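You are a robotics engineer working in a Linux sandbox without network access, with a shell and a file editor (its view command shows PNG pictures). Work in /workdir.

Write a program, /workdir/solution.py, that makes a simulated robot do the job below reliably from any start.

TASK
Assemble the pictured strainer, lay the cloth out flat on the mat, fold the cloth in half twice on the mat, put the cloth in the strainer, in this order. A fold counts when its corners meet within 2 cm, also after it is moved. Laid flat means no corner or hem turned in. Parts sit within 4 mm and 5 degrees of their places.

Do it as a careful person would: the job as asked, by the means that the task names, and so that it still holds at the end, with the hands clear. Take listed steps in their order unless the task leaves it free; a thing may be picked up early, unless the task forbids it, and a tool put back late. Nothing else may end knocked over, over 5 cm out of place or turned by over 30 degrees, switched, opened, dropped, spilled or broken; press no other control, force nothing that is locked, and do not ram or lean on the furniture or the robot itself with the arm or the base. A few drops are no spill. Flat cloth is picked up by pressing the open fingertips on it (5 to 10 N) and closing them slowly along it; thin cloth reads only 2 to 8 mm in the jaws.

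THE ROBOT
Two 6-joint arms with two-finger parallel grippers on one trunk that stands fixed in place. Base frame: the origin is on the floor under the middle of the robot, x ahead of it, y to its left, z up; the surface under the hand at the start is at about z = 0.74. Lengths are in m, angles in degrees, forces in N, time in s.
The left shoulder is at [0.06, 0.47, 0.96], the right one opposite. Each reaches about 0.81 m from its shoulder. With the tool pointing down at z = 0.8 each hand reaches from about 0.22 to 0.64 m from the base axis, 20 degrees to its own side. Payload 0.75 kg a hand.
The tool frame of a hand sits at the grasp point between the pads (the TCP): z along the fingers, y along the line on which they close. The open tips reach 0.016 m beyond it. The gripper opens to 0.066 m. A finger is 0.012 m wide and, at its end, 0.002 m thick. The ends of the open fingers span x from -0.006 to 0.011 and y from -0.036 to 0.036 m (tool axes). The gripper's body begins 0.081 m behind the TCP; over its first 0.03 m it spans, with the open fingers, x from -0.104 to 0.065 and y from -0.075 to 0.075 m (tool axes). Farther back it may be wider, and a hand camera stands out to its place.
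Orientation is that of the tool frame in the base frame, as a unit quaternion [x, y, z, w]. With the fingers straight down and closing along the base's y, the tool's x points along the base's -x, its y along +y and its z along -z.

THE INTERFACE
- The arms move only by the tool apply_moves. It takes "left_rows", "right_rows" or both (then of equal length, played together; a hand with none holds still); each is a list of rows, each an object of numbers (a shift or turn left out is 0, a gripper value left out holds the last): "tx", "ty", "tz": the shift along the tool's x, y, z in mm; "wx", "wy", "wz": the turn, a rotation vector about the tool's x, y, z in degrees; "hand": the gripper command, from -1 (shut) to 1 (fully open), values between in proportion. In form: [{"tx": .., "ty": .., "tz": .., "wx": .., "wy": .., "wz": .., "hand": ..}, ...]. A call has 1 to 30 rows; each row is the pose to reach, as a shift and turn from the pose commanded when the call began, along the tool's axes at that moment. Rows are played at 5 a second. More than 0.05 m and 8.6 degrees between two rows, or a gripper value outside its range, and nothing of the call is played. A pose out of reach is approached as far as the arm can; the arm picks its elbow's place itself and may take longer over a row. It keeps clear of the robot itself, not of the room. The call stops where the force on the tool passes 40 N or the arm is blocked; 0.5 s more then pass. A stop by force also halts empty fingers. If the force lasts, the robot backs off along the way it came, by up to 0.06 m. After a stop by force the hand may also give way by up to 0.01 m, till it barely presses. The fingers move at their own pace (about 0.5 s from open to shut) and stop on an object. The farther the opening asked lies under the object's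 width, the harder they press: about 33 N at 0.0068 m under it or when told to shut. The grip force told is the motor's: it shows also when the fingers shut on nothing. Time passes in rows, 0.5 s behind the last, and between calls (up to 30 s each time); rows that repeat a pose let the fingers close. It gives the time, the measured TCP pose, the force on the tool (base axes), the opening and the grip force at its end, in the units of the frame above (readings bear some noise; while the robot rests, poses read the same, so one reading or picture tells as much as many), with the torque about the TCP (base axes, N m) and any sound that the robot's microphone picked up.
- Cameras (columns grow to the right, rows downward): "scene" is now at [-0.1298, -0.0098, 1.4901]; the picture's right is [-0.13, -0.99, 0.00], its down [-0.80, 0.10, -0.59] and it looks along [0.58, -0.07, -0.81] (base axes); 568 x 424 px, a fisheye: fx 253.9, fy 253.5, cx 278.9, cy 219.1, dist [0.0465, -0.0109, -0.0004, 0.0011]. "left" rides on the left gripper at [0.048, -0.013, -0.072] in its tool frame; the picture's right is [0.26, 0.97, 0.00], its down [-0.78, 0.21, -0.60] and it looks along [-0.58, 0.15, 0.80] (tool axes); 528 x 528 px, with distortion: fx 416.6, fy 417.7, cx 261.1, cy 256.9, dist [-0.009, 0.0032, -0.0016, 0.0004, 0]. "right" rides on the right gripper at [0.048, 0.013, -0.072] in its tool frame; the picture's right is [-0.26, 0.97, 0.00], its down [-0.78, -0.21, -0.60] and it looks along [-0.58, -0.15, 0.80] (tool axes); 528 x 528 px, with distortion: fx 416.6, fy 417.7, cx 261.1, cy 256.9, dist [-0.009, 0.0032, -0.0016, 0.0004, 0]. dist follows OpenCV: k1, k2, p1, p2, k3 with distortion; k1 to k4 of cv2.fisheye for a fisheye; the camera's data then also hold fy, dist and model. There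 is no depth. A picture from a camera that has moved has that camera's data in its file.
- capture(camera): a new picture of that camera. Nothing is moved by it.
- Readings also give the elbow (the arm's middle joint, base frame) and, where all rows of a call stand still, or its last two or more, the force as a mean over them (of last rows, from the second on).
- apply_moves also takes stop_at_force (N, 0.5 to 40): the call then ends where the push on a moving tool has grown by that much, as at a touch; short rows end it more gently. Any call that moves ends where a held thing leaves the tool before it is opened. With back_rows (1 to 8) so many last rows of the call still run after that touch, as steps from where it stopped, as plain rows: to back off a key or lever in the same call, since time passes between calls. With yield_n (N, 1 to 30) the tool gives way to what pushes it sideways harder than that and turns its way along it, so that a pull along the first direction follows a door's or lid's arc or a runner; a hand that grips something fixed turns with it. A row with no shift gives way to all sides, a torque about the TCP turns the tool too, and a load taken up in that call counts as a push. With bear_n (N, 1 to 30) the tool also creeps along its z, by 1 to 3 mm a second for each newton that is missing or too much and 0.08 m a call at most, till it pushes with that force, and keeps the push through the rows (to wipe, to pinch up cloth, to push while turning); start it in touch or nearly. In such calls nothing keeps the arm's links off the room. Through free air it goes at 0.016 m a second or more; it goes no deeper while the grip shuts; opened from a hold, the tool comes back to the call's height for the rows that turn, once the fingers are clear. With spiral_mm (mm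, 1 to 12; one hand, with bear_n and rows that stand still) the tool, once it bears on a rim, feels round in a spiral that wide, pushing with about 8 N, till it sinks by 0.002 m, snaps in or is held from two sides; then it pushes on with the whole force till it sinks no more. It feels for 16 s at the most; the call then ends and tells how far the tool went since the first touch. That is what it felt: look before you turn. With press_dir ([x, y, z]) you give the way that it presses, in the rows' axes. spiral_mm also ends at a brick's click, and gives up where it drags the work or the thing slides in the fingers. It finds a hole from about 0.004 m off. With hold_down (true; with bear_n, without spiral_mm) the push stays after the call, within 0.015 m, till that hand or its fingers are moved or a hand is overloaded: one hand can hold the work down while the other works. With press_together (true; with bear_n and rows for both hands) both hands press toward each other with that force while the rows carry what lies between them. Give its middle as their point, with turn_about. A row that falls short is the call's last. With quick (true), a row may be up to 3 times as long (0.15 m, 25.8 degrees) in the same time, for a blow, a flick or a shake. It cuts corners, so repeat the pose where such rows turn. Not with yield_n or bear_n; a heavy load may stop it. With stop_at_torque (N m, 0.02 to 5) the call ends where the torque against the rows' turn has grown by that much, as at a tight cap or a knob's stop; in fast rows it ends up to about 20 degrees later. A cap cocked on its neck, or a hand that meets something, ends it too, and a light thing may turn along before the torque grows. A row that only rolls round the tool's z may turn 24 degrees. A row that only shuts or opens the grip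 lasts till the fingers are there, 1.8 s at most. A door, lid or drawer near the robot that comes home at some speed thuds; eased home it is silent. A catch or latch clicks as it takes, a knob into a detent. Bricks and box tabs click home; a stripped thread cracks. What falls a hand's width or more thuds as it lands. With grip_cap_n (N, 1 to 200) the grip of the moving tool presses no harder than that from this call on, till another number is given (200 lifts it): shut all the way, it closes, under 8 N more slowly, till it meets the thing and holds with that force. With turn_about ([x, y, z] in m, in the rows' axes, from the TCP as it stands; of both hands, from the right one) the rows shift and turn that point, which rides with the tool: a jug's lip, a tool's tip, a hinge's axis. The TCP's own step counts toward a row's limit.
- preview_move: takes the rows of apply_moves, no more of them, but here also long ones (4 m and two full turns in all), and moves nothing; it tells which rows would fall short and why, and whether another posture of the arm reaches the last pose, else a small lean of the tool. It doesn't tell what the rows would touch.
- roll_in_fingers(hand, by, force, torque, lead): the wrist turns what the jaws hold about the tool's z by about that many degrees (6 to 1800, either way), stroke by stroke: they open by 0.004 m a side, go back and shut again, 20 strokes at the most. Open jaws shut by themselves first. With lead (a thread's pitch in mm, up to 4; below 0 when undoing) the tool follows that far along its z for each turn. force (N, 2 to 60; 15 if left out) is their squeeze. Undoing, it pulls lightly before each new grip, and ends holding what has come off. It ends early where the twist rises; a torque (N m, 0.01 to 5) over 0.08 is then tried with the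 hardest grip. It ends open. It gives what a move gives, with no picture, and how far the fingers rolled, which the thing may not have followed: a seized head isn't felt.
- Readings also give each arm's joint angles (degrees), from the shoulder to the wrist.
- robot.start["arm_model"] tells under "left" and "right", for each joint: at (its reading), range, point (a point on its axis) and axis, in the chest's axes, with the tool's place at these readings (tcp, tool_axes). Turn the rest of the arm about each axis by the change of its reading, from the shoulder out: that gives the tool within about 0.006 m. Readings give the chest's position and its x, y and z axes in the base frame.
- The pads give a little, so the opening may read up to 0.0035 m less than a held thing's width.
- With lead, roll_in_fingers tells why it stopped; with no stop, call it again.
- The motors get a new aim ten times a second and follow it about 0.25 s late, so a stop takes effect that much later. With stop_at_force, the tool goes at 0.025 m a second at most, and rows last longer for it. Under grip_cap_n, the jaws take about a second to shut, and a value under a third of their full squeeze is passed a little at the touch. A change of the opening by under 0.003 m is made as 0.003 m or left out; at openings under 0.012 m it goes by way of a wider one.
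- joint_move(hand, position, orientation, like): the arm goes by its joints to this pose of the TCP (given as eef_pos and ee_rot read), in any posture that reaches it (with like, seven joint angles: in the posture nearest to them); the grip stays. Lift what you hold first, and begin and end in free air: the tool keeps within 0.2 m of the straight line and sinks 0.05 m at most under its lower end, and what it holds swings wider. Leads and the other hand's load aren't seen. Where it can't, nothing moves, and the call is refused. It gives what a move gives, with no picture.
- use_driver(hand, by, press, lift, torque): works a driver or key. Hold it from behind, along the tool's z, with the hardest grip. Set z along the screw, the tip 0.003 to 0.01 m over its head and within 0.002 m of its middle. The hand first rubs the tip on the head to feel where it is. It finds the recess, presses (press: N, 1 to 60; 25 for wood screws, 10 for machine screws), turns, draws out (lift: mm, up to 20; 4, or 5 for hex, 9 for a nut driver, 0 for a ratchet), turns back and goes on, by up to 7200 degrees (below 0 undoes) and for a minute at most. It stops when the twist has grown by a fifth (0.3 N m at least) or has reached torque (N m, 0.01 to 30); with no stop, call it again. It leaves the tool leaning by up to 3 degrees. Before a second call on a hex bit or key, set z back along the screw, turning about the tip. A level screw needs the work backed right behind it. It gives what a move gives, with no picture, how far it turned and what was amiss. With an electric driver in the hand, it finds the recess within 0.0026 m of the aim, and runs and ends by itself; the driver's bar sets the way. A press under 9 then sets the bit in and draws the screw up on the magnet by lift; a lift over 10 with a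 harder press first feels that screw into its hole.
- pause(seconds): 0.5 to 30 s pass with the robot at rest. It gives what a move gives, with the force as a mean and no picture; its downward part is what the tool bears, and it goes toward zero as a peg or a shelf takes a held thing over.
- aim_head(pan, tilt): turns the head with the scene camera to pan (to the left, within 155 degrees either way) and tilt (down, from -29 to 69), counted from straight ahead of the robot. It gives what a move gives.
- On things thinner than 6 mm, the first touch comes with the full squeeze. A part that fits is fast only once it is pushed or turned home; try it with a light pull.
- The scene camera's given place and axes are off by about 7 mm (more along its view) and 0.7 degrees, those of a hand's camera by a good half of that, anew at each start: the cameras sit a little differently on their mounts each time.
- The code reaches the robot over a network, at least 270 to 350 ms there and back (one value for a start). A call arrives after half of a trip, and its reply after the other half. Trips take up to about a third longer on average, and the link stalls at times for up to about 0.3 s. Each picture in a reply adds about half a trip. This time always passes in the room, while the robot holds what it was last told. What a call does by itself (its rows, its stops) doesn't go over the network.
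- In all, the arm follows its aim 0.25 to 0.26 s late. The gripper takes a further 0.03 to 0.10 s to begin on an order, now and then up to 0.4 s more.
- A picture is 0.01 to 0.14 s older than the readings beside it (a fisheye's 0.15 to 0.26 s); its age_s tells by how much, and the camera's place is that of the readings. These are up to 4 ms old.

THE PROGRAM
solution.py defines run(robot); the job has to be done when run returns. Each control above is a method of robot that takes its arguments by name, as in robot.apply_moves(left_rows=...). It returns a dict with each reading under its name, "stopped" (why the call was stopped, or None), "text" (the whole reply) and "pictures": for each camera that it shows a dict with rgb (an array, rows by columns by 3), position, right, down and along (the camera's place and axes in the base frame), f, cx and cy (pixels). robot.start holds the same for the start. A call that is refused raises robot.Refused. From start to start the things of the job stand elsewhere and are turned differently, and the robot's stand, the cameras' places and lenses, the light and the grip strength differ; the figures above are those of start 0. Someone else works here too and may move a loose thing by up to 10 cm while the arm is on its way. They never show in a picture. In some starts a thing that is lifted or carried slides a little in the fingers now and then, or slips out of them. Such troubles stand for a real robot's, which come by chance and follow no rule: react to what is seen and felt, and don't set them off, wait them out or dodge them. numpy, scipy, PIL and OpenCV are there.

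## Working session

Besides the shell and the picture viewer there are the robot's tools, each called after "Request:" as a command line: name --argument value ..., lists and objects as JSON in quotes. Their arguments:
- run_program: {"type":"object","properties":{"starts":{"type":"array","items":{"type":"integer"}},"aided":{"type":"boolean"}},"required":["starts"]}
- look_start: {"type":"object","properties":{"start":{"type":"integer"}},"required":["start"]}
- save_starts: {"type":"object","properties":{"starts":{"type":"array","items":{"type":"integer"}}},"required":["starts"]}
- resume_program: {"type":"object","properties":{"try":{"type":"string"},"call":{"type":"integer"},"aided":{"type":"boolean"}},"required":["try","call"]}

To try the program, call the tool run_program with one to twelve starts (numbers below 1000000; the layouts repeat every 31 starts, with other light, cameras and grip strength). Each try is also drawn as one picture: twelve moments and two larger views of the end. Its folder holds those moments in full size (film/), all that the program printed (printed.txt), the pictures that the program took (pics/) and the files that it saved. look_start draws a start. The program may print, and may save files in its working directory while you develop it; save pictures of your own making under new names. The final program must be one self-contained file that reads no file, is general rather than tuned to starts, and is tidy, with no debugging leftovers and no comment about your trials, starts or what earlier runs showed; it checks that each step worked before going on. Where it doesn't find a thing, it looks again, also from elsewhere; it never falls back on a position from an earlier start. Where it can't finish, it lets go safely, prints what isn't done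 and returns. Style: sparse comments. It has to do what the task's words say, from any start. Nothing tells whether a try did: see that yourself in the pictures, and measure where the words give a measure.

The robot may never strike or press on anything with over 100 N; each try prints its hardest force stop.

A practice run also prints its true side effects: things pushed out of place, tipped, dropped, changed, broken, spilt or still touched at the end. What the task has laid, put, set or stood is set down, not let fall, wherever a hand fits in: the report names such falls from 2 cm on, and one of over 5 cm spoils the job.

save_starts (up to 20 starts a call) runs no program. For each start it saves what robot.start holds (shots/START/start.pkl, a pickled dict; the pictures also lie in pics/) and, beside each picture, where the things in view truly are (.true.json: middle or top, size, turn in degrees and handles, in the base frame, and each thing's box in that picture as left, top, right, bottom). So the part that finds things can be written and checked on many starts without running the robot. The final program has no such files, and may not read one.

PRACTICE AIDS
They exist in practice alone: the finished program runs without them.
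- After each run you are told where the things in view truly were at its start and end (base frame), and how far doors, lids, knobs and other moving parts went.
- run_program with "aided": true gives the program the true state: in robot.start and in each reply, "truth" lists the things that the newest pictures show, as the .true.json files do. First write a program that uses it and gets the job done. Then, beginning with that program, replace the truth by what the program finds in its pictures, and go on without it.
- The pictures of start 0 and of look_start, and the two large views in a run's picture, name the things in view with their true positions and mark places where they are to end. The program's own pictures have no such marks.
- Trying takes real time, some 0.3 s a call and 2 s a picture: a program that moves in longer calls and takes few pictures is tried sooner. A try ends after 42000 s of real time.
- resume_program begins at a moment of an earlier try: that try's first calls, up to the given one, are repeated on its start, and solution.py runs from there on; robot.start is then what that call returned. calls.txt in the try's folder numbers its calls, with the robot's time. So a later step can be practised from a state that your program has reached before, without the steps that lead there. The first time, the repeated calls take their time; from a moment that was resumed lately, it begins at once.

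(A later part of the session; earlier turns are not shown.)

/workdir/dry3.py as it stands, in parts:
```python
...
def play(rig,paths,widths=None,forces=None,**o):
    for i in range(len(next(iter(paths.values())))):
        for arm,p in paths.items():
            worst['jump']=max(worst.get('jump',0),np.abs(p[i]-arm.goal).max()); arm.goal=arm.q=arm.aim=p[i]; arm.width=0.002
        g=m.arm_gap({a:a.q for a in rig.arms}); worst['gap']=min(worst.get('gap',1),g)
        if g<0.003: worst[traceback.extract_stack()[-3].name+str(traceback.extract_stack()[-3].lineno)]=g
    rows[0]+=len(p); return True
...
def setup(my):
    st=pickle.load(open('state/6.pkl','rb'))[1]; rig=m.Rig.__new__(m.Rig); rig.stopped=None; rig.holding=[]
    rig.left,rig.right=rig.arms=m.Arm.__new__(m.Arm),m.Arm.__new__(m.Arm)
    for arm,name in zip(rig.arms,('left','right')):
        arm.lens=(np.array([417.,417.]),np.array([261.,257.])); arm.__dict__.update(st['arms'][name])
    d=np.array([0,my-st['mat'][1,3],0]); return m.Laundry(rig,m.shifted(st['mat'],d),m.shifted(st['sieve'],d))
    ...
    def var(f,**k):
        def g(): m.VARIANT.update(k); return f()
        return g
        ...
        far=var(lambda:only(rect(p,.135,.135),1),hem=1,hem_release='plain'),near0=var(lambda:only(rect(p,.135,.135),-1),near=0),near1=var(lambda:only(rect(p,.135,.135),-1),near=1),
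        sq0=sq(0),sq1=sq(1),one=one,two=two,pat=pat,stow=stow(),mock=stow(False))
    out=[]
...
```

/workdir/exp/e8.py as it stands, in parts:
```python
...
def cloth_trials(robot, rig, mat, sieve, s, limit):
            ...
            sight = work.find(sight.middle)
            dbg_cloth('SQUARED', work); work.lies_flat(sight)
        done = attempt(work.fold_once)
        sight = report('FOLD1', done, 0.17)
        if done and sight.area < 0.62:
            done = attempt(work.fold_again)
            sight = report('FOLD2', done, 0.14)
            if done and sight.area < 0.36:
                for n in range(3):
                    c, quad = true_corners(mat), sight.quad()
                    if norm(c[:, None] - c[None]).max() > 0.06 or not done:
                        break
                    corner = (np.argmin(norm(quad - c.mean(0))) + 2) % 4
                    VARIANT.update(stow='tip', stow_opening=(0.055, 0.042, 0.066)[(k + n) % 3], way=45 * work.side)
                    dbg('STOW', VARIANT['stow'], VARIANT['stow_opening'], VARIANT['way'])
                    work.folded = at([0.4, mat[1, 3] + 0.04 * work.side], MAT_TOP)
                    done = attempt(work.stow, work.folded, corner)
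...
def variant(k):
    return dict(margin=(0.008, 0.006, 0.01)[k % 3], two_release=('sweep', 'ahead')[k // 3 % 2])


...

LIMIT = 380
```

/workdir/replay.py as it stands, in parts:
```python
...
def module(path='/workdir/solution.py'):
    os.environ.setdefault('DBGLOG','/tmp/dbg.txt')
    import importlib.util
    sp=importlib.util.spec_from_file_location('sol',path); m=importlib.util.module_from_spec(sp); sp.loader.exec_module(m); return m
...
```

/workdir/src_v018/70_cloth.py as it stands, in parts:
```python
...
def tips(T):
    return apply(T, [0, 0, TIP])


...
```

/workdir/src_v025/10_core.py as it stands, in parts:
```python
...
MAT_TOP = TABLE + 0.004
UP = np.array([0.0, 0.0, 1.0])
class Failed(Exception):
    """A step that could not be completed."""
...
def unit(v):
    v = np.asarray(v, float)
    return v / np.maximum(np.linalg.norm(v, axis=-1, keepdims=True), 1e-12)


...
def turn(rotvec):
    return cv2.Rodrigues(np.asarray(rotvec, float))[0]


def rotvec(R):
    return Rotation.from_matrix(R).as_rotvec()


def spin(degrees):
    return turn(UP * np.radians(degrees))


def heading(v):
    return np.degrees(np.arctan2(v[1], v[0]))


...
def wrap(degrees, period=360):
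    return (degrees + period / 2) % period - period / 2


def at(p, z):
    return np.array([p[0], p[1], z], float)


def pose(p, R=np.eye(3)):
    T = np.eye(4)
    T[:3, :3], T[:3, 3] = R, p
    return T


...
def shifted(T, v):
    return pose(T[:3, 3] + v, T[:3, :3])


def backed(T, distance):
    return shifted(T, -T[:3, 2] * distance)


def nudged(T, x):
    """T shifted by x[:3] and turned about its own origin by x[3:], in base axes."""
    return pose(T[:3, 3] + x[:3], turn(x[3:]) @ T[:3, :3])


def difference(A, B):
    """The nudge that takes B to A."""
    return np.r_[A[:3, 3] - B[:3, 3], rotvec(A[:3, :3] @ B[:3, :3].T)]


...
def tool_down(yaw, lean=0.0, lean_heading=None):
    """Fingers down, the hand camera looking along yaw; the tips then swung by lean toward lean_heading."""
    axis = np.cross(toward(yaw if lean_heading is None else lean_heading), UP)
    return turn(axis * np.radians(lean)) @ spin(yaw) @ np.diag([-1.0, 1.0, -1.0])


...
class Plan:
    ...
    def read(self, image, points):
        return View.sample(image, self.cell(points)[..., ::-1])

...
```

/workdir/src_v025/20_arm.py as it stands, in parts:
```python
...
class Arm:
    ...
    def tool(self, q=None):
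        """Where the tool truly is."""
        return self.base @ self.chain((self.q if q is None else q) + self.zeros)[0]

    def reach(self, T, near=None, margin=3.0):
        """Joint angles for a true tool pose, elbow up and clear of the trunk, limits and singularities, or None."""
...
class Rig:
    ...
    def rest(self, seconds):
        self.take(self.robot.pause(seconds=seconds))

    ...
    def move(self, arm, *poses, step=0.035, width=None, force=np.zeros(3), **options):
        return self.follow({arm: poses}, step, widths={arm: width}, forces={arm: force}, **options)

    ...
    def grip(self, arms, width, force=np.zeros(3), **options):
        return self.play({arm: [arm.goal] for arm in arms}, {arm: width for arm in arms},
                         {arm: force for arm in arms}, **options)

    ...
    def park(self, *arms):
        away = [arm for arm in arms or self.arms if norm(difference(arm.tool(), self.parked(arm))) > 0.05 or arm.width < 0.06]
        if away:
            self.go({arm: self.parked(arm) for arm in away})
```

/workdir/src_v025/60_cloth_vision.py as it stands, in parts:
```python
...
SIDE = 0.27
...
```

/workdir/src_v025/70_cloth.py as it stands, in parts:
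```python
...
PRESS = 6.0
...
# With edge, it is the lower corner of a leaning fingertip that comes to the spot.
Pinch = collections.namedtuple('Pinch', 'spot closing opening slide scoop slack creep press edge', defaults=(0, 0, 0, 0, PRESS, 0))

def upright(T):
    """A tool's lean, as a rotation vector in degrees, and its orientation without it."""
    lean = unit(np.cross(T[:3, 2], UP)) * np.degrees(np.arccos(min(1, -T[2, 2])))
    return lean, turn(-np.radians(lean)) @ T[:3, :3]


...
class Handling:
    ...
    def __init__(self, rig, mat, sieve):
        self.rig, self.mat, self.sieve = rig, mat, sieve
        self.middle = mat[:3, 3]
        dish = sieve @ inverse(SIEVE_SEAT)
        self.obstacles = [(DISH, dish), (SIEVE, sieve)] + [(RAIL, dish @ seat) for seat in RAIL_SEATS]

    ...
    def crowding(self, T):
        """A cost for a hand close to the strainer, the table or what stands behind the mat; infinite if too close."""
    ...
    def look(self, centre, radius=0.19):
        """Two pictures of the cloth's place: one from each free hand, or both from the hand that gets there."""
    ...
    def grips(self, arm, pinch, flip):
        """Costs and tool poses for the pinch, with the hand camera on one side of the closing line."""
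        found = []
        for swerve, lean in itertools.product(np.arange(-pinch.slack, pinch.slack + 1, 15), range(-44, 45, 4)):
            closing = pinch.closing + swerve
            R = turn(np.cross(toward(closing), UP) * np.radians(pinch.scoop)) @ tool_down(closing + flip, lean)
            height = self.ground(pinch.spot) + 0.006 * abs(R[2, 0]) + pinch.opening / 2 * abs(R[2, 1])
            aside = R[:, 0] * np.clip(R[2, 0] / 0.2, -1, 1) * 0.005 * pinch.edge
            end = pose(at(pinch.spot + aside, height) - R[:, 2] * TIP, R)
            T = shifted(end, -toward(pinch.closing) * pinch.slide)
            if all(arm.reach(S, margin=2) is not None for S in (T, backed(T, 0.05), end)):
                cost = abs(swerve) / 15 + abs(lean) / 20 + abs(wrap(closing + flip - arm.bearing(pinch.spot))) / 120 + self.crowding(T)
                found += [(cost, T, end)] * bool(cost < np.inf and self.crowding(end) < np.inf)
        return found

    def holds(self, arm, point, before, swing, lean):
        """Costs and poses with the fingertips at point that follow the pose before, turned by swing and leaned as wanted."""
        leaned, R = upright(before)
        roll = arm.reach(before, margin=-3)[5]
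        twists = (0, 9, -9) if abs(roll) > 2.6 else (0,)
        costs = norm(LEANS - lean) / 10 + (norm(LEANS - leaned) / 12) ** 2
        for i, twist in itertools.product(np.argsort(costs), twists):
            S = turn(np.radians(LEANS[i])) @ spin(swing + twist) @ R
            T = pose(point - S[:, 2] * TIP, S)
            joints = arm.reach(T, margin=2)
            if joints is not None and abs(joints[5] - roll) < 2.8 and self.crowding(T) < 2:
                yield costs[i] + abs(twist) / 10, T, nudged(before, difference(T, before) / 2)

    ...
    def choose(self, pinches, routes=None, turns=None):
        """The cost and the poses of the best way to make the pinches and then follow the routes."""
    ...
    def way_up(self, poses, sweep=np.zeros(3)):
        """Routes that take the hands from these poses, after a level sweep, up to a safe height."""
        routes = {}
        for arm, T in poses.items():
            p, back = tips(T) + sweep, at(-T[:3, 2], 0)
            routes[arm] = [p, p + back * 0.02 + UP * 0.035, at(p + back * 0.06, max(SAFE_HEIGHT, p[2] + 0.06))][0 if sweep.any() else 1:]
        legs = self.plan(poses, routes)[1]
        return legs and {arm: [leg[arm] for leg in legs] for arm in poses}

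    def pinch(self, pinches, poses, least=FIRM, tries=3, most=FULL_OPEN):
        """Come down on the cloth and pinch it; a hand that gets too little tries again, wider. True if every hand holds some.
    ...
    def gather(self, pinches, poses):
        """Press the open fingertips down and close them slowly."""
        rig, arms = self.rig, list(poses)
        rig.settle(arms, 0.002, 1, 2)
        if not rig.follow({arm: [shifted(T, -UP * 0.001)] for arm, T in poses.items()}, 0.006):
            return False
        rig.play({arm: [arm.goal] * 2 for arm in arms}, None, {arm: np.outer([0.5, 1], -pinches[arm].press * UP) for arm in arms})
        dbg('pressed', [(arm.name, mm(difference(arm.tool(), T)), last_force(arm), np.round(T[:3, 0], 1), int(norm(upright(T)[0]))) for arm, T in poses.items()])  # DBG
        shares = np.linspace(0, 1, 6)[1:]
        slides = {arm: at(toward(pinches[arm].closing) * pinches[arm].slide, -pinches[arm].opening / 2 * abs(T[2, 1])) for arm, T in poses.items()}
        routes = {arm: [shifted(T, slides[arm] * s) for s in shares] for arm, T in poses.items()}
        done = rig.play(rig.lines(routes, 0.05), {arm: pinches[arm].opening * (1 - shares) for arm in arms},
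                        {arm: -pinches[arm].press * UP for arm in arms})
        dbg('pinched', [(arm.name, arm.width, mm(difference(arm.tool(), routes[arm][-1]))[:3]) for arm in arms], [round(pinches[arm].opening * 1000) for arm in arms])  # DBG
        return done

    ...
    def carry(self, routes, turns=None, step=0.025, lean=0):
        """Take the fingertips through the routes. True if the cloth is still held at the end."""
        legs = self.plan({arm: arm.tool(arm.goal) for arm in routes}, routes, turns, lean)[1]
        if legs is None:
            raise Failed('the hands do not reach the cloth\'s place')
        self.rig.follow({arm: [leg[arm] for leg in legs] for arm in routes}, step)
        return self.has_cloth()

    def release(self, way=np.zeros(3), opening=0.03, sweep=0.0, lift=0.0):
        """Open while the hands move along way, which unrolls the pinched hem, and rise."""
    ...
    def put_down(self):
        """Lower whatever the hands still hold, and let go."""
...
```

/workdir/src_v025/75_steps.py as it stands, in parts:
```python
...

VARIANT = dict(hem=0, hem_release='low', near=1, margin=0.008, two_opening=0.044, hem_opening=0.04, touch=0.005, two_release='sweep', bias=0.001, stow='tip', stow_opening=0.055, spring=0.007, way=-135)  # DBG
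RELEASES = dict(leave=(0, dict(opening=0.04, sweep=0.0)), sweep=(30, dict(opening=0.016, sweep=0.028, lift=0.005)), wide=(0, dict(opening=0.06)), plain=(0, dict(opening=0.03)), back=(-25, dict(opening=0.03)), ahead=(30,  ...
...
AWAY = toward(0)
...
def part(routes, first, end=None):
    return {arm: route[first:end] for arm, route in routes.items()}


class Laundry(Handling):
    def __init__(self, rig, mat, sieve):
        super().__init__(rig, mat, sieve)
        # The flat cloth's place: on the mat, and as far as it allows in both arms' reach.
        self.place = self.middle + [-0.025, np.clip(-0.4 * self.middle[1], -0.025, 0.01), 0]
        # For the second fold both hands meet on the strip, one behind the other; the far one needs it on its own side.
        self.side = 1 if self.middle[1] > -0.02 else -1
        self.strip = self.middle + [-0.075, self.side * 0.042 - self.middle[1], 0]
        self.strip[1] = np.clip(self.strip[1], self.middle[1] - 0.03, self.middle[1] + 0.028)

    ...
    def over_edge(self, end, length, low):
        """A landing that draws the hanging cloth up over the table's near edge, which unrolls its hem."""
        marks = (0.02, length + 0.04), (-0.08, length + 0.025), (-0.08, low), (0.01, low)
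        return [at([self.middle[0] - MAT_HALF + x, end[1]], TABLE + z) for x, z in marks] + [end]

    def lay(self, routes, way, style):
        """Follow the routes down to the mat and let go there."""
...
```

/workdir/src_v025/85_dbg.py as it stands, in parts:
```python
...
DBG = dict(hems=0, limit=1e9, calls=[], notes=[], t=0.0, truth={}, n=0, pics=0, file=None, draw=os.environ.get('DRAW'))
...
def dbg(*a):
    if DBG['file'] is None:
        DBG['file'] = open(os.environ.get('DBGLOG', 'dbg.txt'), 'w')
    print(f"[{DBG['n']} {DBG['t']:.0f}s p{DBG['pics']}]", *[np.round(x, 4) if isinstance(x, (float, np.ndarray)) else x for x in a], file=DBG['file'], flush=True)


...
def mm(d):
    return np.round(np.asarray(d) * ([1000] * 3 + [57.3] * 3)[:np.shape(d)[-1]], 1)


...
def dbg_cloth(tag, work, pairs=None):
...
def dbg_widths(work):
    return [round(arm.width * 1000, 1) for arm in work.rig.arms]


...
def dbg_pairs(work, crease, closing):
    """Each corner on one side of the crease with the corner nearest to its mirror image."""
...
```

```bash
cd /workdir && python3 - <<'E'
import re
p='src/70_cloth.py'; s=open(p).read()
s=s.replace("""'spot closing opening slide scoop slack creep press edge', defaults=(0, 0, 0, 0, PRESS, 0))""","""'spot closing opening slide scoop slack creep press edge gap lean', defaults=(0, 0, 0, 0, PRESS, 0, 0, 0))""")
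s=s.replace("""        self.middle = mat[:3, 3]
""","""        self.middle = mat[:3, 3]
        self.tilt = dict.fromkeys(rig.arms, 0)
""")
s=s.replace("""15), range(-44, 45, 4)):""","""15), [pinch.lean] if pinch.lean else range(-44, 45, 4)):""")
s=s.replace("""        leaned, R = upright(before)
        roll""","""        tilt = turn([0, -np.radians(self.tilt[arm]), 0])
        leaned, R = upright(before @ pose(np.zeros(3), tilt.T))
        roll""")
s=s.replace("""spin(swing + twist) @ R
""","""spin(swing + twist) @ R @ tilt
""")
s=s.replace("""{arm: pinches[arm].opening * (1 - shares) for arm in arms},""","""{arm: pinches[arm].opening * (1 - shares) + pinches[arm].gap * shares for arm in arms},""")
open(p,'w').write(s)
p='src/75_steps.py'; s=open(p).read()
s=s.replace("margin=0.008","margin=0.002").replace("self.middle + [-0.075, self.side * 0.042","self.middle + [-0.026, self.side * 0.042")
open(p,'w').write(s)
E
cat > exp/two.py <<'E'


def probe(work, tag, arm):
    dbg_cloth(tag, work, DBG['pairs']); dbg(dbg_widths(work), [mm(tips(a.tool()) - [0, 0, MAT_TOP]) for a in work.rig.arms])
    work.rig.look(arm)


def fold_again(self, sight):
    rig, style = self.rig, VARIANT['two']
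    quad = sight.quad()
    hem, crease = (quad[0] + quad[1]) / 2, (quad[2] + quad[3]) / 2
    across = unit(crease - hem)
    far, near = rig.arms[::self.side]
    closing = heading(across) + 90
    self.folded = at([0.39, self.middle[1] + 0.02 if self.side > 0 else 0.0], MAT_TOP)
    pinches = {far: Pinch(crease - across * 0.017, closing, 0.06 if style == 'A' else 0.04),
               near: Pinch(hem + across * (0.009 if style == 'A' else 0.014), closing, 0.066, edge=1, gap=0.026, lean=42)}
    self.tilt[near] = 42
    try:
        hold = dict(A=(0.03, 0.033), B=(0.02, 0.053), D=(0.02, 0.02))[style]
        extra = hold[1] - hold[0]
        swing = wrap(90 - heading(pinches[rig.left].spot - pinches[rig.right].spot))
        path = self.over_edge(self.folded + AWAY * (SIDE / 4 - hold[0]) + UP * 0.009, SIDE / 2 - hold[0], 0.075)
        if style == 'D':
            cost, poses = self.choose(pinches)
        else:
            middle = np.mean([pinch.spot for pinch in pinches.values()], 0)
            lifts = [middle + UP * (0.025 + extra), *np.linspace(at(middle, path[0][2]), path[0], 4)]
            shares = np.array([0, 0, 1 / 3, 2 / 3] + [1] * len(path))
            routes = {arm: [p + spin(swing * s) @ (pinch.spot - middle) for p, s in zip(lifts + path[1:], shares)] for arm, pinch in pinches.items()}
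            routes[near] = [p - UP * extra for p in routes[near][:-1]] + [routes[near][-1] - AWAY * extra]
            turns = dict.fromkeys(pinches, swing * shares)
            cost, poses = self.choose(pinches, routes, turns)
        dbg('two', style, cost)
        if poses is None:
            raise Failed('no plan')
        DBG['pairs'] = dbg_pairs(self, (hem + crease) / 2, closing)
        dbg_cloth('before', self, DBG['pairs'])
        if not self.pinch(pinches, poses, tries=1):
            return False
        probe(self, 'pass1', near)
        push, risen = {near: -PRESS * UP}, 0

        def close(begin, end, rise):
            shares = np.linspace(0, 1, 4)[1:]
            T = far.tool(far.goal)
            low = shifted(poses[far], UP * rise)
            rig.play({near: [near.goal] * 3, far: [far.reach(nudged(T, difference(low, T) * s), far.goal, 0) for s in shares]},
                     {near: begin + (end - begin) * shares}, push)

        if style == 'A':
            close(0.026, 0, 0)
        elif style == 'B':
            rig.move(near, shifted(poses[near], UP * 0.006))
            rig.grip([near], 0.066)
            rig.move(near, shifted(poses[near], -UP * 0.001), step=0.004)
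            rig.play({near: [near.goal] * 2}, None, {near: np.outer([0.5, 1], -PRESS * UP)})
            close(0.066, 0.026, 0.02)
            probe(self, 'pass2', near)
            close(0.026, 0, 0.033)
        else:
            close(0.026, 0.014, 0.006)
            probe(self, 'seeded', near)
            rig.move(near, shifted(poses[near], UP * 0.006), width=0.022)
            self.carry({far: [tips(poses[far]) + UP * 0.03]}, step=0.012)
            probe(self, 'raised', near)
            rig.move(near, shifted(poses[near], UP * 0.02 - across * 0.03), shifted(poses[near], UP * 0.13 - across * 0.03), width=0.04)
            rig.holding.remove(near)
            self.tilt[near] = 0
            rig.park(near)
            spot = pinches[far].spot
            path = self.over_edge(self.folded + AWAY * 0.07 + UP * 0.009, 0.175, 0.13)
            self.carry({far: [spot + UP * 0.06 - across * 0.01, spot + UP * 0.13 - across * 0.04, at(spot - across * 0.06, path[0][2])]}, step=0.018)
            dbg_cloth('hung', self, DBG['pairs']); rig.look()
            self.carry({far: [path[0]]}, {far: np.array([swing])}, step=0.018)
            rig.rest(0.8)
            dbg_cloth('lifted', self, DBG['pairs']); dbg(dbg_widths(self)); rig.look()
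            return self.lay({far: path[1:]}, AWAY, 'sweep')
        probe(self, 'gathered', near)
        if not self.carry(part(routes, 0, 2), step=0.018):
            return False
        probe(self, 'hung', near)
        if not self.carry(part(routes, 2, 5), part(turns, 2, 5), step=0.018):
            return False
        rig.rest(0.8)
        dbg_cloth('lifted', self, DBG['pairs']); dbg(dbg_widths(self)); rig.look()
        if not self.carry(part(routes, 5), step=0.018, lean=np.cross(-AWAY, UP) * VARIANT['two_lean']):
            return False
        probe(self, 'laid', near)
        self.release(AWAY, opening=0.018, sweep=0.028, lift=0.005)
        return True
    finally:
        if rig.holding:
            self.put_down()
        self.tilt[near] = 0


Laundry.fold_again = fold_again
VARIANT.update(two='B', two_lean=20)
E
python3 - <<'E'
s=open('/workdir/exp/e8.py').read()
s=s.replace("return dict(margin=(0.008, 0.006, 0.01)[k % 3], two_release=('sweep', 'ahead')[k // 3 % 2])","return dict(two='BBADBADBABDA'[k % 12])").replace("for n in range(3):","for n in range(1):").replace("LIMIT = 380","LIMIT = 400")
open('/workdir/exp/e9.py','w').write(s)
s=open('/workdir/dry3.py').read()
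s=s.replace("two=two,","twoA=var(two,two='A'),twoB=var(two,two='B'),twoD=var(two,two='D'),")
open('/workdir/dry3.py','w').write(s)
E
cat replay.py | head -30; python3 build.py exp/two.py+exp/e9.py fresh; python3 -c "
import replay,numpy as np
m=replay.module(); print(m.rotvec(m.tool_down(0).T@m.tool_down(0,42))*57.3)"; LEGS=1 python3 dry3.py one twoA twoB twoD
```

```text
"""replay.py RUN_DIR [draw]: runs solution.py on the logged replies of a try"""
import sys,os,pickle,glob,cv2,numpy as np,runpy,shutil
class End(BaseException): pass
class Fake:
    class Refused(Exception): pass
    def __init__(s,d):
        s.start,s.calls,s.notes=pickle.load(open(d+'/log.pkl','rb')); s.i=0
        s.pics=[f for f in sorted(glob.glob(d+'/pics/*.png'),key=lambda f:int(os.path.basename(f).split('_')[0])) if not os.path.basename(f).startswith('000_')]
        n=sum(len(c[2]['pictures']) for c in s.calls if not isinstance(c[2],str)); s.pics=s.pics[len(s.pics)-n:]; s.k=0
    def __getattr__(s,name):
        def call(**k):
            if s.i>=len(s.calls) or s.calls[s.i][0]!=name: raise End(f'replay ends at call {s.i}')
            r=s.calls[s.i][2]; s.i+=1
            if isinstance(r,str): raise s.Refused(r)
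            r=dict(r); r['pictures']={c:dict(p) for c,p in r['pictures'].items()}
            for c,p in r['pictures'].items():
                assert c in s.pics[s.k]; p['rgb']=cv2.imread(s.pics[s.k])[...,::-1].copy(); s.k+=1
            return r
        return call
def module(path='/workdir/solution.py'):
    os.environ.setdefault('DBGLOG','/tmp/dbg.txt')
    import importlib.util
    sp=importlib.util.spec_from_file_location('sol',path); m=importlib.util.module_from_spec(sp); sp.loader.exec_module(m); return m
if __name__=='__main__':
    if len(sys.argv)>2:
        shutil.rmtree('/workdir/draw',ignore_errors=True); os.makedirs('/workdir/draw'); os.environ['DRAW']='/workdir/draw'
    try: module().run(Fake(sys.argv[1]))
    except End as e: print(e)
[  0.     -42.0031   0.    ]
-0.05 one True rows 109 cpu 2.0 {'jump': 0.151, 'gap': 0.018}
-0.05 twoA FAILED no plan rows 19 cpu 0.3 {'jump': 0.115, 'gap': 0.022}
-0.05 twoB FAILED no plan rows 1 cpu 0.3 {'jump': 0.0, 'gap': 0.022}
-0.05 twoD FAILED no plan rows 1 cpu 0.3 {'jump': 0.0, 'gap': 0.022}
0 one True rows 111 cpu 1.9 {'jump': 0.126, 'gap': 0.033}
0 twoA FAILED no plan rows 22 cpu 0.3 {'jump': 0.123, 'gap': 0.019}
0 twoB FAILED no plan rows 1 cpu 0.3 {'jump': 0.0, 'gap': 0.022}
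0 twoD FAILED no plan rows 1 cpu 0.3 {'jump': 0.0, 'gap': 0.022}
0.05 one True rows 110 cpu 1.9 {'jump': 0.156, 'gap': 0.019}
0.05 twoA FAILED no plan rows 20 cpu 0.3 {'jump': 0.17, 'gap': 0.009}
0.05 twoB FAILED no plan rows 1 cpu 0.3 {'jump': 0.0, 'gap': 0.029}
0.05 twoD FAILED no plan rows 1 cpu 0.3 {'jump': 0.0, 'gap': 0.029}
0.1 one True rows 109 cpu 1.9 {'jump': 0.182, 'gap': 0.022}
0.1 twoA FAILED no plan rows 21 cpu 0.3 {'jump': 0.134, 'gap': 0.028}
0.1 twoB FAILED no plan rows 1 cpu 0.3 {'jump': 0.0, 'gap': 0.028}
0.1 twoD FAILED no plan rows 1 cpu 0.3 {'jump': 0.0, 'gap': 0.028}
```

```bash
cd /workdir && cat > t10.py <<'E'
from dry3 import *
for my,y in ((-0.05,-0.042),(0.05,0.042),(0.1,0.07)):
    w=setup(my); far,near=w.rig.arms[::w.side]
    for x in (0.33,0.35,0.37,0.39,0.41):
        out=[]
        for lean in (20,28,34,38,42,46):
            p=m.Pinch(m.at([x,y],m.MAT_TOP),90,0.066,edge=1,lean=lean)
            R=m.tool_down(0,lean); T=m.pose(p.spot+[0.004,0,0.004]-R[:,2]*m.TIP,R)
            q=near.reach(T,margin=-30); 
            out.append((lean,near.reach(T,margin=2) is not None,near.reach(m.backed(T,0.05),margin=2) is not None,round(w.crowding(T),1)))
        print(my,x,out, None if q is None else np.degrees(q).round())
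print(np.degrees(near.limits).round())
E
python3 t10.py
```

```text
-0.05 0.33 [(20, True, True, np.float64(0.0)), (28, True, True, np.float64(0.0)), (34, True, True, np.float64(0.0)), (38, False, False, np.float64(0.0)), (42, False, False, np.float64(0.0)), (46, False, False, np.float64(0.0))] None
-0.05 0.35 [(20, True, True, np.float64(0.0)), (28, True, True, np.float64(0.0)), (34, True, True, np.float64(0.0)), (38, True, False, np.float64(0.0)), (42, True, False, np.float64(0.0)), (46, False, False, np.float64(0.0))] None
-0.05 0.37 [(20, True, True, np.float64(0.0)), (28, True, True, np.float64(0.0)), (34, True, True, np.float64(0.0)), (38, True, True, np.float64(0.0)), (42, True, False, np.float64(0.0)), (46, True, False, np.float64(0.0))] [ 72.  59.  65. -52.  56. 105.]
-0.05 0.39 [(20, True, True, np.float64(0.0)), (28, True, True, np.float64(0.0)), (34, True, True, np.float64(0.0)), (38, True, True, np.float64(0.0)), (42, True, True, np.float64(0.0)), (46, True, False, np.float64(0.0))] [ 70.  60.  62. -52.  55. 102.]
-0.05 0.41 [(20, True, True, np.float64(0.0)), (28, True, True, np.float64(0.0)), (34, True, True, np.float64(0.0)), (38, True, True, np.float64(0.0)), (42, True, True, np.float64(0.0)), (46, True, True, np.float64(0.0))] [ 68.  61.  59. -51.  55.  99.]
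0.05 0.33 [(20, True, True, np.float64(0.0)), (28, True, True, np.float64(0.0)), (34, True, True, np.float64(0.0)), (38, False, False, np.float64(0.0)), (42, False, False, np.float64(0.0)), (46, False, False, np.float64(0.0))] None
0.05 0.35 [(20, True, True, np.float64(0.0)), (28, True, True, np.float64(0.0)), (34, True, True, np.float64(0.0)), (38, True, False, np.float64(0.0)), (42, True, False, np.float64(0.0)), (46, False, False, np.float64(0.0))] None
0.05 0.37 [(20, True, True, np.float64(0.0)), (28, True, True, np.float64(0.0)), (34, True, True, np.float64(0.0)), (38, True, True, np.float64(0.0)), (42, True, False, np.float64(0.0)), (46, True, False, np.float64(0.0))] [ 73.  58.  66. -57.  58. 105.]
0.05 0.39 [(20, True, True, np.float64(0.0)), (28, True, True, np.float64(0.0)), (34, True, True, np.float64(0.0)), (38, True, True, np.float64(0.0)), (42, True, True, np.float64(0.0)), (46, True, False, np.float64(0.0))] [ 71.  60.  63. -57.  58. 102.]
0.05 0.41 [(20, True, True, np.float64(0.0)), (28, True, True, np.float64(0.0)), (34, True, True, np.float64(0.0)), (38, True, True, np.float64(0.0)), (42, True, True, np.float64(0.0)), (46, True, True, np.float64(0.0))] [ 69.  61.  60. -56.  57.  99.]
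0.1 0.33 [(20, True, True, np.float64(0.0)), (28, True, True, np.float64(0.0)), (34, True, True, np.float64(0.0)), (38, False, False, np.float64(0.0)), (42, False, False, np.float64(0.0)), (46, False, False, np.float64(0.0))] None
0.1 0.35 [(20, True, True, np.float64(0.0)), (28, True, True, np.float64(0.0)), (34, True, True, np.float64(0.0)), (38, True, False, np.float64(0.0)), (42, True, False, np.float64(0.0)), (46, False, False, np.float64(0.0))] None
0.1 0.37 [(20, True, True, np.float64(0.0)), (28, True, True, np.float64(0.0)), (34, True, True, np.float64(0.0)), (38, True, True, np.float64(0.0)), (42, True, False, np.float64(0.0)), (46, True, False, np.float64(0.0))] [ 73.  64.  53. -54.  63.  99.]
0.1 0.39 [(20, False, True, np.float64(0.0)), (28, True, True, np.float64(0.0)), (34, True, True, np.float64(0.0)), (38, True, True, np.float64(0.0)), (42, True, True, np.float64(0.0)), (46, True, False, np.float64(0.0))] [ 71.  66.  50. -53.  62.  96.]
0.1 0.41 [(20, False, False, np.float64(0.0)), (28, False, True, np.float64(0.0)), (34, False, True, np.float64(0.0)), (38, True, True, np.float64(0.0)), (42, True, True, np.float64(0.0)), (46, True, True, np.float64(0.0))] [ 70.  68.  46. -52.  62.  93.]
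[[-175.  175.]
 [-104.   70.]
 [   2.  178.]
 [-175.  175.]
 [-105.  126.]
 [-175.  175.]]
```

```bash
cd /workdir && python3 - <<'E'
p='src/70_cloth.py'; s=open(p).read()
s=s.replace("for S in (T, backed(T, 0.05), end))","for S in (T, backed(T, 0.016 if pinch.lean else 0.05), end))")
s=s.replace("tips(T) + sweep, at(-T[:3, 2], 0)","tips(T) + sweep, at(-T[:3, 2], 0) * (not self.tilt[arm])")
open(p,'w').write(s)
E
python3 build.py exp/two.py+exp/e9.py fresh;  LEGS=1 python3 dry3.py twoA twoB twoD; grep -E "no leg|two|=====" /tmp/dbg.txt | uniq -c | head -40
```

```text
-0.05 twoA True rows 111 cpu 0.9 {'jump': 0.57, 'gap': 0.022}
-0.05 twoB True rows 124 cpu 1.0 {'jump': 0.721, 'gap': 0.022}
-0.05 twoD True rows 151 cpu 0.7 {'jump': 0.21, 'gap': 0.022}
0 twoA True rows 108 cpu 0.9 {'jump': 0.66, 'gap': 0.011}
0 twoB True rows 120 cpu 0.9 {'jump': 0.797, 'gap': 0.011}
0 twoD True rows 152 cpu 0.7 {'jump': 0.215, 'gap': 0.001, '<genexpr>693': 0.001}
0.05 twoA True rows 106 cpu 0.9 {'jump': 0.528, 'gap': 0.029}
0.05 twoB True rows 118 cpu 0.9 {'jump': 0.66, 'gap': 0.028}
0.05 twoD True rows 145 cpu 0.7 {'jump': 0.214, 'gap': 0.016}
0.1 twoA True rows 107 cpu 0.9 {'jump': 0.405, 'gap': 0.028}
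0.1 twoB True rows 118 cpu 0.9 {'jump': 0.466, 'gap': 0.028}
0.1 twoD True rows 146 cpu 0.7 {'jump': 0.196, 'gap': 0.023}
      1 [0 0s p0] ===== -0.05 twoA
      1 [0 0s p0] two A 6.4348
      1 [0 0s p0] ===== -0.05 twoB
      1 [0 0s p0] two B 6.6827
      1 [0 0s p0] ===== -0.05 twoD
      1 [0 0s p0] two D 3.3622
      1 [0 0s p0] ===== 0 twoA
      1 [0 0s p0] two A 6.6091
      1 [0 0s p0] ===== 0 twoB
      1 [0 0s p0] two B 6.8418
      1 [0 0s p0] ===== 0 twoD
      1 [0 0s p0] two D 3.5603
      1 [0 0s p0] ===== 0.05 twoA
      1 [0 0s p0] two A 6.1495
      1 [0 0s p0] ===== 0.05 twoB
      1 [0 0s p0] two B 6.2195
      1 [0 0s p0] ===== 0.05 twoD
      1 [0 0s p0] two D 3.1585
      1 [0 0s p0] ===== 0.1 twoA
      1 [0 0s p0] two A 5.7495
      1 [0 0s p0] ===== 0.1 twoB
      1 [0 0s p0] two B 5.7499
      1 [0 0s p0] ===== 0.1 twoD
      1 [0 0s p0] two D 2.9536
```

Request:
run_program --starts '[0,2,3,4,6,7,8,9,10,11]' --aided true

```text
start 0: the program ran to its end; ended at 430 s after 208 calls; force stops 0; side effects: none; picture: runs/026_start0/film.png
truly, at the start (base frame, m): bearer rail middle [0.568, -0.399, 0.757], turned -91.0 degrees; bearer rail middle [0.756, -0.447, 0.757], turned -93.0 degrees; bearer rail middle [0.659, -0.173, 0.757], turned -86.0 degrees; strainer middle [0.387, 0.274, 0.758], turned -86.0 degrees; cloth middle [0.605, 0.208, 0.757], its own corners [[0.647, 0.301, 0.741], [0.632, 0.202, 0.741], [0.604, 0.084, 0.748], [0.618, 0.283, 0.747]], 27% lying open; mat top [0.453, -0.05, 0.744], turned 90.0 degrees; strain sieve top [0.387, 0.274, 0.751], turned -86.0 degrees; stoneware dish middle [0.398, -0.375, 0.765], turned -90.0 degrees
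truly, at the end (base frame, m): bearer rail middle [0.568, -0.399, 0.757], turned -91.0 degrees; bearer rail middle [0.756, -0.447, 0.757], turned -93.0 degrees; bearer rail middle [0.659, -0.173, 0.757], turned -86.0 degrees; strainer middle [0.361, 0.54, 0.758], turned -87.0 degrees; cloth middle [0.387, -0.08, 0.749], its own corners [[0.316, -0.028, 0.764], [0.339, -0.005, 0.753], [0.341, -0.003, 0.745], [0.341, -0.023, 0.745]], 27% lying open; mat top [0.453, -0.05, 0.744], turned 90.0 degrees; strain sieve top [0.361, 0.54, 0.751], turned -87.0 degrees; stoneware dish middle [0.398, -0.375, 0.765], turned -90.0 degrees

start 2: the program ran to its end; ended at 407 s after 165 calls; force stops 0; side effects: none; picture: runs/026_start2/film.png
truly, at the start (base frame, m): bearer rail middle [0.565, -0.299, 0.757], turned -91.0 degrees; bearer rail middle [0.603, -0.27, 0.757], turned -90.0 degrees; bearer rail middle [0.685, -0.237, 0.757], turned -92.0 degrees; strainer middle [0.386, 0.444, 0.758], turned -179.0 degrees; cloth middle [0.571, 0.336, 0.757], its own corners [[0.643, 0.421, 0.741], [0.642, 0.331, 0.744], [0.532, 0.228, 0.742], [0.58, 0.382, 0.762]], 27% lying open; mat top [0.453, 0.05, 0.744], turned 90.0 degrees; strain sieve top [0.386, 0.444, 0.751], turned -179.0 degrees; stoneware dish middle [0.398, -0.275, 0.765], turned -90.0 degrees; leaflet middle [0.794, 0.161, 0.873], turned -94.0 degrees
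truly, at the end (base frame, m): bearer rail middle [0.565, -0.299, 0.757], turned -91.0 degrees; bearer rail middle [0.603, -0.27, 0.757], turned -90.0 degrees; bearer rail middle [0.685, -0.237, 0.757], turned -92.0 degrees; strainer middle [0.37, 0.513, 0.758], turned 180.0 degrees; cloth middle [0.393, 0.284, 0.753], its own corners [[0.483, 0.185, 0.745], [0.422, 0.327, 0.755], [0.379, 0.163, 0.745], [0.41, 0.33, 0.757]], 32% lying open; mat top [0.453, 0.05, 0.744], turned 90.0 degrees; strain sieve top [0.37, 0.513, 0.751], turned 180.0 degrees; stoneware dish middle [0.398, -0.275, 0.765], turned -90.0 degrees

start 3: the program ran to its end; ended at 550 s after 257 calls; force stops 0; side effects: none; picture: runs/026_start3/film.png
truly, at the start (base frame, m): bearer rail middle [0.552, -0.363, 0.757], turned -89.0 degrees; bearer rail middle [0.601, -0.381, 0.757], turned -90.0 degrees; bearer rail middle [0.692, -0.368, 0.757], turned -91.0 degrees; strainer middle [0.378, 0.307, 0.758], turned 7.0 degrees; cloth middle [0.599, 0.244, 0.757], its own corners [[0.668, 0.329, 0.741], [0.64, 0.242, 0.741], [0.576, 0.154, 0.741], [0.602, 0.232, 0.781]], 29% lying open; mat top [0.453, -0.05, 0.744], turned 90.0 degrees; strain sieve top [0.378, 0.307, 0.751], turned 7.0 degrees
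truly, at the end (base frame, m): bearer rail middle [0.552, -0.363, 0.757], turned -89.0 degrees; bearer rail middle [0.601, -0.381, 0.757], turned -90.0 degrees; bearer rail middle [0.692, -0.368, 0.757], turned -91.0 degrees; strainer middle [0.357, 0.54, 0.758], turned 7.0 degrees; cloth middle [0.381, 0.011, 0.754], its own corners [[0.278, -0.018, 0.749], [0.29, -0.007, 0.75], [0.309, 0.02, 0.745], [0.312, 0.052, 0.746]], 27% lying open; mat top [0.453, -0.05, 0.744], turned 90.0 degrees; strain sieve top [0.357, 0.54, 0.751], turned 7.0 degrees; stoneware dish middle [0.398, -0.375, 0.765], turned -90.0 degrees

start 4: the program ran to its end; ended at 417 s after 205 calls; force stops 0; side effects: none; picture: runs/026_start4/film.png
truly, at the start (base frame, m): bearer rail middle [0.549, -0.298, 0.757], turned -89.0 degrees; bearer rail middle [0.6, -0.284, 0.757], turned -87.0 degrees; bearer rail middle [0.706, -0.346, 0.757], turned -76.0 degrees; strainer middle [0.381, 0.453, 0.758], turned 7.0 degrees; cloth middle [0.604, 0.359, 0.758], its own corners [[0.682, 0.435, 0.741], [0.678, 0.334, 0.741], [0.567, 0.3, 0.741], [0.618, 0.408, 0.765]], 28% lying open; mat top [0.453, 0.05, 0.744], turned 90.0 degrees; strain sieve top [0.381, 0.453, 0.751], turned 7.0 degrees; stoneware dish middle [0.398, -0.275, 0.765], turned -90.0 degrees; leaflet middle [0.728, 0.028, 0.873], turned -90.0 degrees
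truly, at the end (base frame, m): bearer rail middle [0.549, -0.298, 0.757], turned -89.0 degrees; bearer rail middle [0.6, -0.284, 0.757], turned -87.0 degrees; bearer rail middle [0.706, -0.346, 0.757], turned -76.0 degrees; strainer middle [0.367, 0.549, 0.758], turned 7.0 degrees; cloth middle [0.377, 0.037, 0.748], its own corners [[0.33, -0.042, 0.748], [0.321, -0.032, 0.746], [0.318, -0.033, 0.748], [0.317, -0.035, 0.749]], 27% lying open; mat top [0.453, 0.05, 0.744], turned 90.0 degrees; strain sieve top [0.367, 0.549, 0.751], turned 7.0 degrees; stoneware dish middle [0.398, -0.275, 0.765], turned -90.0 degrees

start 6: the program ran to its end; ended at 409 s after 160 calls; force stops 0; side effects: none; picture: runs/026_start6/film.png
truly, at the start (base frame, m): bearer rail middle [0.553, -0.373, 0.757], turned -87.0 degrees; bearer rail middle [0.603, -0.385, 0.757], turned -89.0 degrees; bearer rail middle [0.682, -0.332, 0.757], turned -92.0 degrees; strainer middle [0.375, 0.323, 0.758], turned 84.0 degrees; cloth middle [0.613, 0.262, 0.758], its own corners [[0.685, 0.328, 0.741], [0.648, 0.24, 0.741], [0.573, 0.196, 0.749], [0.603, 0.341, 0.757]], 23% lying open; mat top [0.453, -0.05, 0.744], turned 90.0 degrees; strain sieve top [0.375, 0.323, 0.751], turned 84.0 degrees; stoneware dish middle [0.398, -0.375, 0.765], turned -90.0 degrees
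truly, at the end (base frame, m): bearer rail middle [0.553, -0.373, 0.757], turned -87.0 degrees; bearer rail middle [0.603, -0.385, 0.757], turned -89.0 degrees; bearer rail middle [0.682, -0.332, 0.757], turned -92.0 degrees; strainer middle [0.367, 0.535, 0.758], turned 83.0 degrees; cloth middle [0.431, -0.037, 0.746], its own corners [[0.556, -0.181, 0.759], [0.552, 0.088, 0.76], [0.303, 0.107, 0.752], [0.289, -0.168, 0.745]], 98% lying open; mat top [0.453, -0.05, 0.744], turned 90.0 degrees; strain sieve top [0.367, 0.535, 0.751], turned 83.0 degrees; stoneware dish middle [0.398, -0.375, 0.765], turned -90.0 degrees

start 7: the program ran to its end; ended at 445 s after 213 calls; force stops 0; side effects: none; picture: runs/026_start7/film.png
truly, at the start (base frame, m): bearer rail middle [0.557, -0.435, 0.757], turned -92.0 degrees; bearer rail middle [0.603, -0.37, 0.757], turned -90.0 degrees; bearer rail middle [0.653, -0.29, 0.757], turned -98.0 degrees; strainer middle [0.385, 0.282, 0.758], turned -84.0 degrees; cloth middle [0.596, 0.262, 0.756], its own corners [[0.646, 0.353, 0.741], [0.627, 0.245, 0.741], [0.562, 0.154, 0.741], [0.618, 0.323, 0.742]], 25% lying open; mat top [0.453, -0.05, 0.744], turned 90.0 degrees; strain sieve top [0.385, 0.282, 0.751], turned -84.0 degrees; stoneware dish middle [0.398, -0.375, 0.765], turned -90.0 degrees
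truly, at the end (base frame, m): bearer rail middle [0.557, -0.435, 0.757], turned -92.0 degrees; bearer rail middle [0.603, -0.37, 0.757], turned -90.0 degrees; bearer rail middle [0.653, -0.29, 0.757], turned -98.0 degrees; strainer middle [0.367, 0.54, 0.758], turned -85.0 degrees; cloth middle [0.412, -0.076, 0.749], its own corners [[0.346, -0.009, 0.751], [0.372, 0.003, 0.758], [0.378, 0.005, 0.75], [0.355, -0.009, 0.762]], 27% lying open; mat top [0.453, -0.05, 0.744], turned 90.0 degrees; strain sieve top [0.367, 0.54, 0.751], turned -85.0 degrees; stoneware dish middle [0.398, -0.375, 0.765], turned -90.0 degrees

start 8: the program ran to its end; ended at 493 s after 226 calls; force stops 0; side effects: none; picture: runs/026_start8/film.png
truly, at the start (base frame, m): bearer rail middle [0.551, -0.399, 0.757], turned -88.0 degrees; bearer rail middle [0.601, -0.373, 0.757], turned -92.0 degrees; bearer rail middle [0.677, -0.373, 0.757], turned -80.0 degrees; strainer middle [0.381, 0.253, 0.758], turned -94.0 degrees; cloth middle [0.566, 0.271, 0.756], its own corners [[0.646, 0.341, 0.741], [0.645, 0.252, 0.747], [0.518, 0.185, 0.741], [0.494, 0.319, 0.783]], 31% lying open; mat top [0.453, -0.05, 0.744], turned 90.0 degrees; strain sieve top [0.381, 0.253, 0.751], turned -94.0 degrees; stoneware dish middle [0.398, -0.375, 0.765], turned -90.0 degrees
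truly, at the end (base frame, m): bearer rail middle [0.551, -0.399, 0.757], turned -88.0 degrees; bearer rail middle [0.601, -0.373, 0.757], turned -92.0 degrees; bearer rail middle [0.677, -0.373, 0.757], turned -80.0 degrees; strainer middle [0.366, 0.54, 0.758], turned -95.0 degrees; cloth middle [0.324, 0.013, 0.754], its own corners [[0.313, 0.085, 0.747], [0.291, 0.072, 0.745], [0.439, -0.011, 0.745], [0.257, -0.153, 0.741]], 51% lying open; mat top [0.453, -0.05, 0.744], turned 90.0 degrees; strain sieve top [0.366, 0.54, 0.751], turned -95.0 degrees; stoneware dish middle [0.398, -0.375, 0.765], turned -90.0 degrees

start 9: the program ran to its end; ended at 583 s after 269 calls; force stops 0; side effects: none; picture: runs/026_start9/film.png
truly, at the start (base frame, m): bearer rail middle [0.545, -0.376, 0.757], turned -92.0 degrees; bearer rail middle [0.601, -0.354, 0.757], turned -83.0 degrees; bearer rail middle [0.679, -0.311, 0.757], turned 91.0 degrees; strainer middle [0.392, 0.32, 0.758], turned -93.0 degrees; cloth middle [0.601, 0.298, 0.757], its own corners [[0.647, 0.389, 0.741], [0.63, 0.29, 0.741], [0.591, 0.186, 0.766], [0.613, 0.357, 0.742]], 27% lying open; mat top [0.453, 0.0, 0.744], turned 90.0 degrees; strain sieve top [0.392, 0.32, 0.751], turned -93.0 degrees
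truly, at the end (base frame, m): bearer rail middle [0.545, -0.376, 0.757], turned -92.0 degrees; bearer rail middle [0.601, -0.354, 0.757], turned -83.0 degrees; bearer rail middle [0.679, -0.311, 0.757], turned 91.0 degrees; strainer middle [0.366, 0.537, 0.758], turned -94.0 degrees; cloth middle [0.393, 0.008, 0.752], its own corners [[0.33, -0.052, 0.745], [0.347, -0.063, 0.747], [0.351, -0.075, 0.761], [0.373, -0.04, 0.745]], 26% lying open; mat top [0.453, 0.0, 0.744], turned 90.0 degrees; strain sieve top [0.366, 0.537, 0.751], turned -94.0 degrees; stoneware dish middle [0.398, -0.325, 0.765], turned -90.0 degrees

start 10: the program ran to its end; ended at 432 s after 202 calls; force stops 0; side effects: none; picture: runs/026_start10/film.png
truly, at the start (base frame, m): bearer rail middle [0.553, -0.378, 0.757], turned -89.0 degrees; bearer rail middle [0.626, -0.403, 0.757], turned -81.0 degrees; bearer rail middle [0.718, -0.412, 0.757], turned 87.0 degrees; strainer middle [0.389, 0.314, 0.758], turned 0.0 degrees; cloth middle [0.626, 0.264, 0.758], its own corners [[0.682, 0.347, 0.741], [0.649, 0.247, 0.741], [0.588, 0.17, 0.761], [0.64, 0.342, 0.743]], 25% lying open; mat top [0.453, -0.05, 0.744], turned 90.0 degrees; strain sieve top [0.389, 0.314, 0.751], turned 0.0 degrees
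truly, at the end (base frame, m): bearer rail middle [0.553, -0.378, 0.757], turned -89.0 degrees; bearer rail middle [0.626, -0.403, 0.757], turned -81.0 degrees; bearer rail middle [0.718, -0.412, 0.757], turned 87.0 degrees; strainer middle [0.367, 0.543, 0.758], turned -1.0 degrees; cloth middle [0.428, -0.049, 0.746], its own corners [[0.553, -0.179, 0.749], [0.303, -0.191, 0.747], [0.289, 0.08, 0.745], [0.551, 0.091, 0.745]], 93% lying open; mat top [0.453, -0.05, 0.744], turned 90.0 degrees; strain sieve top [0.367, 0.543, 0.751], turned -1.0 degrees; stoneware dish middle [0.398, -0.375, 0.765], turned -90.0 degrees

start 11: the program ran to its end; ended at 446 s after 213 calls; force stops 0; side effects: none; picture: runs/026_start11/film.png
truly, at the start (base frame, m): bearer rail middle [0.549, -0.353, 0.757], turned 88.0 degrees; bearer rail middle [0.602, -0.261, 0.757], turned -95.0 degrees; bearer rail middle [0.673, -0.314, 0.757], turned -93.0 degrees; strainer middle [0.38, 0.384, 0.758], turned -85.0 degrees; cloth middle [0.59, 0.355, 0.762], its own corners [[0.643, 0.438, 0.741], [0.619, 0.343, 0.741], [0.57, 0.251, 0.743], [0.612, 0.408, 0.742]], 23% lying open; mat top [0.453, 0.05, 0.744], turned 90.0 degrees; strain sieve top [0.38, 0.384, 0.751], turned -85.0 degrees; stoneware dish middle [0.398, -0.275, 0.765], turned -90.0 degrees
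truly, at the end (base frame, m): bearer rail middle [0.549, -0.353, 0.757], turned 88.0 degrees; bearer rail middle [0.602, -0.261, 0.757], turned -95.0 degrees; bearer rail middle [0.673, -0.314, 0.757], turned -93.0 degrees; strainer middle [0.369, 0.539, 0.758], turned -86.0 degrees; cloth middle [0.392, 0.064, 0.75], its own corners [[0.317, 0.008, 0.745], [0.354, -0.019, 0.745], [0.408, -0.006, 0.745], [0.333, 0.007, 0.749]], 29% lying open; mat top [0.453, 0.05, 0.744], turned 90.0 degrees; strain sieve top [0.369, 0.539, 0.751], turned -86.0 degrees; stoneware dish middle [0.398, -0.275, 0.765], turned -90.0 degrees
```

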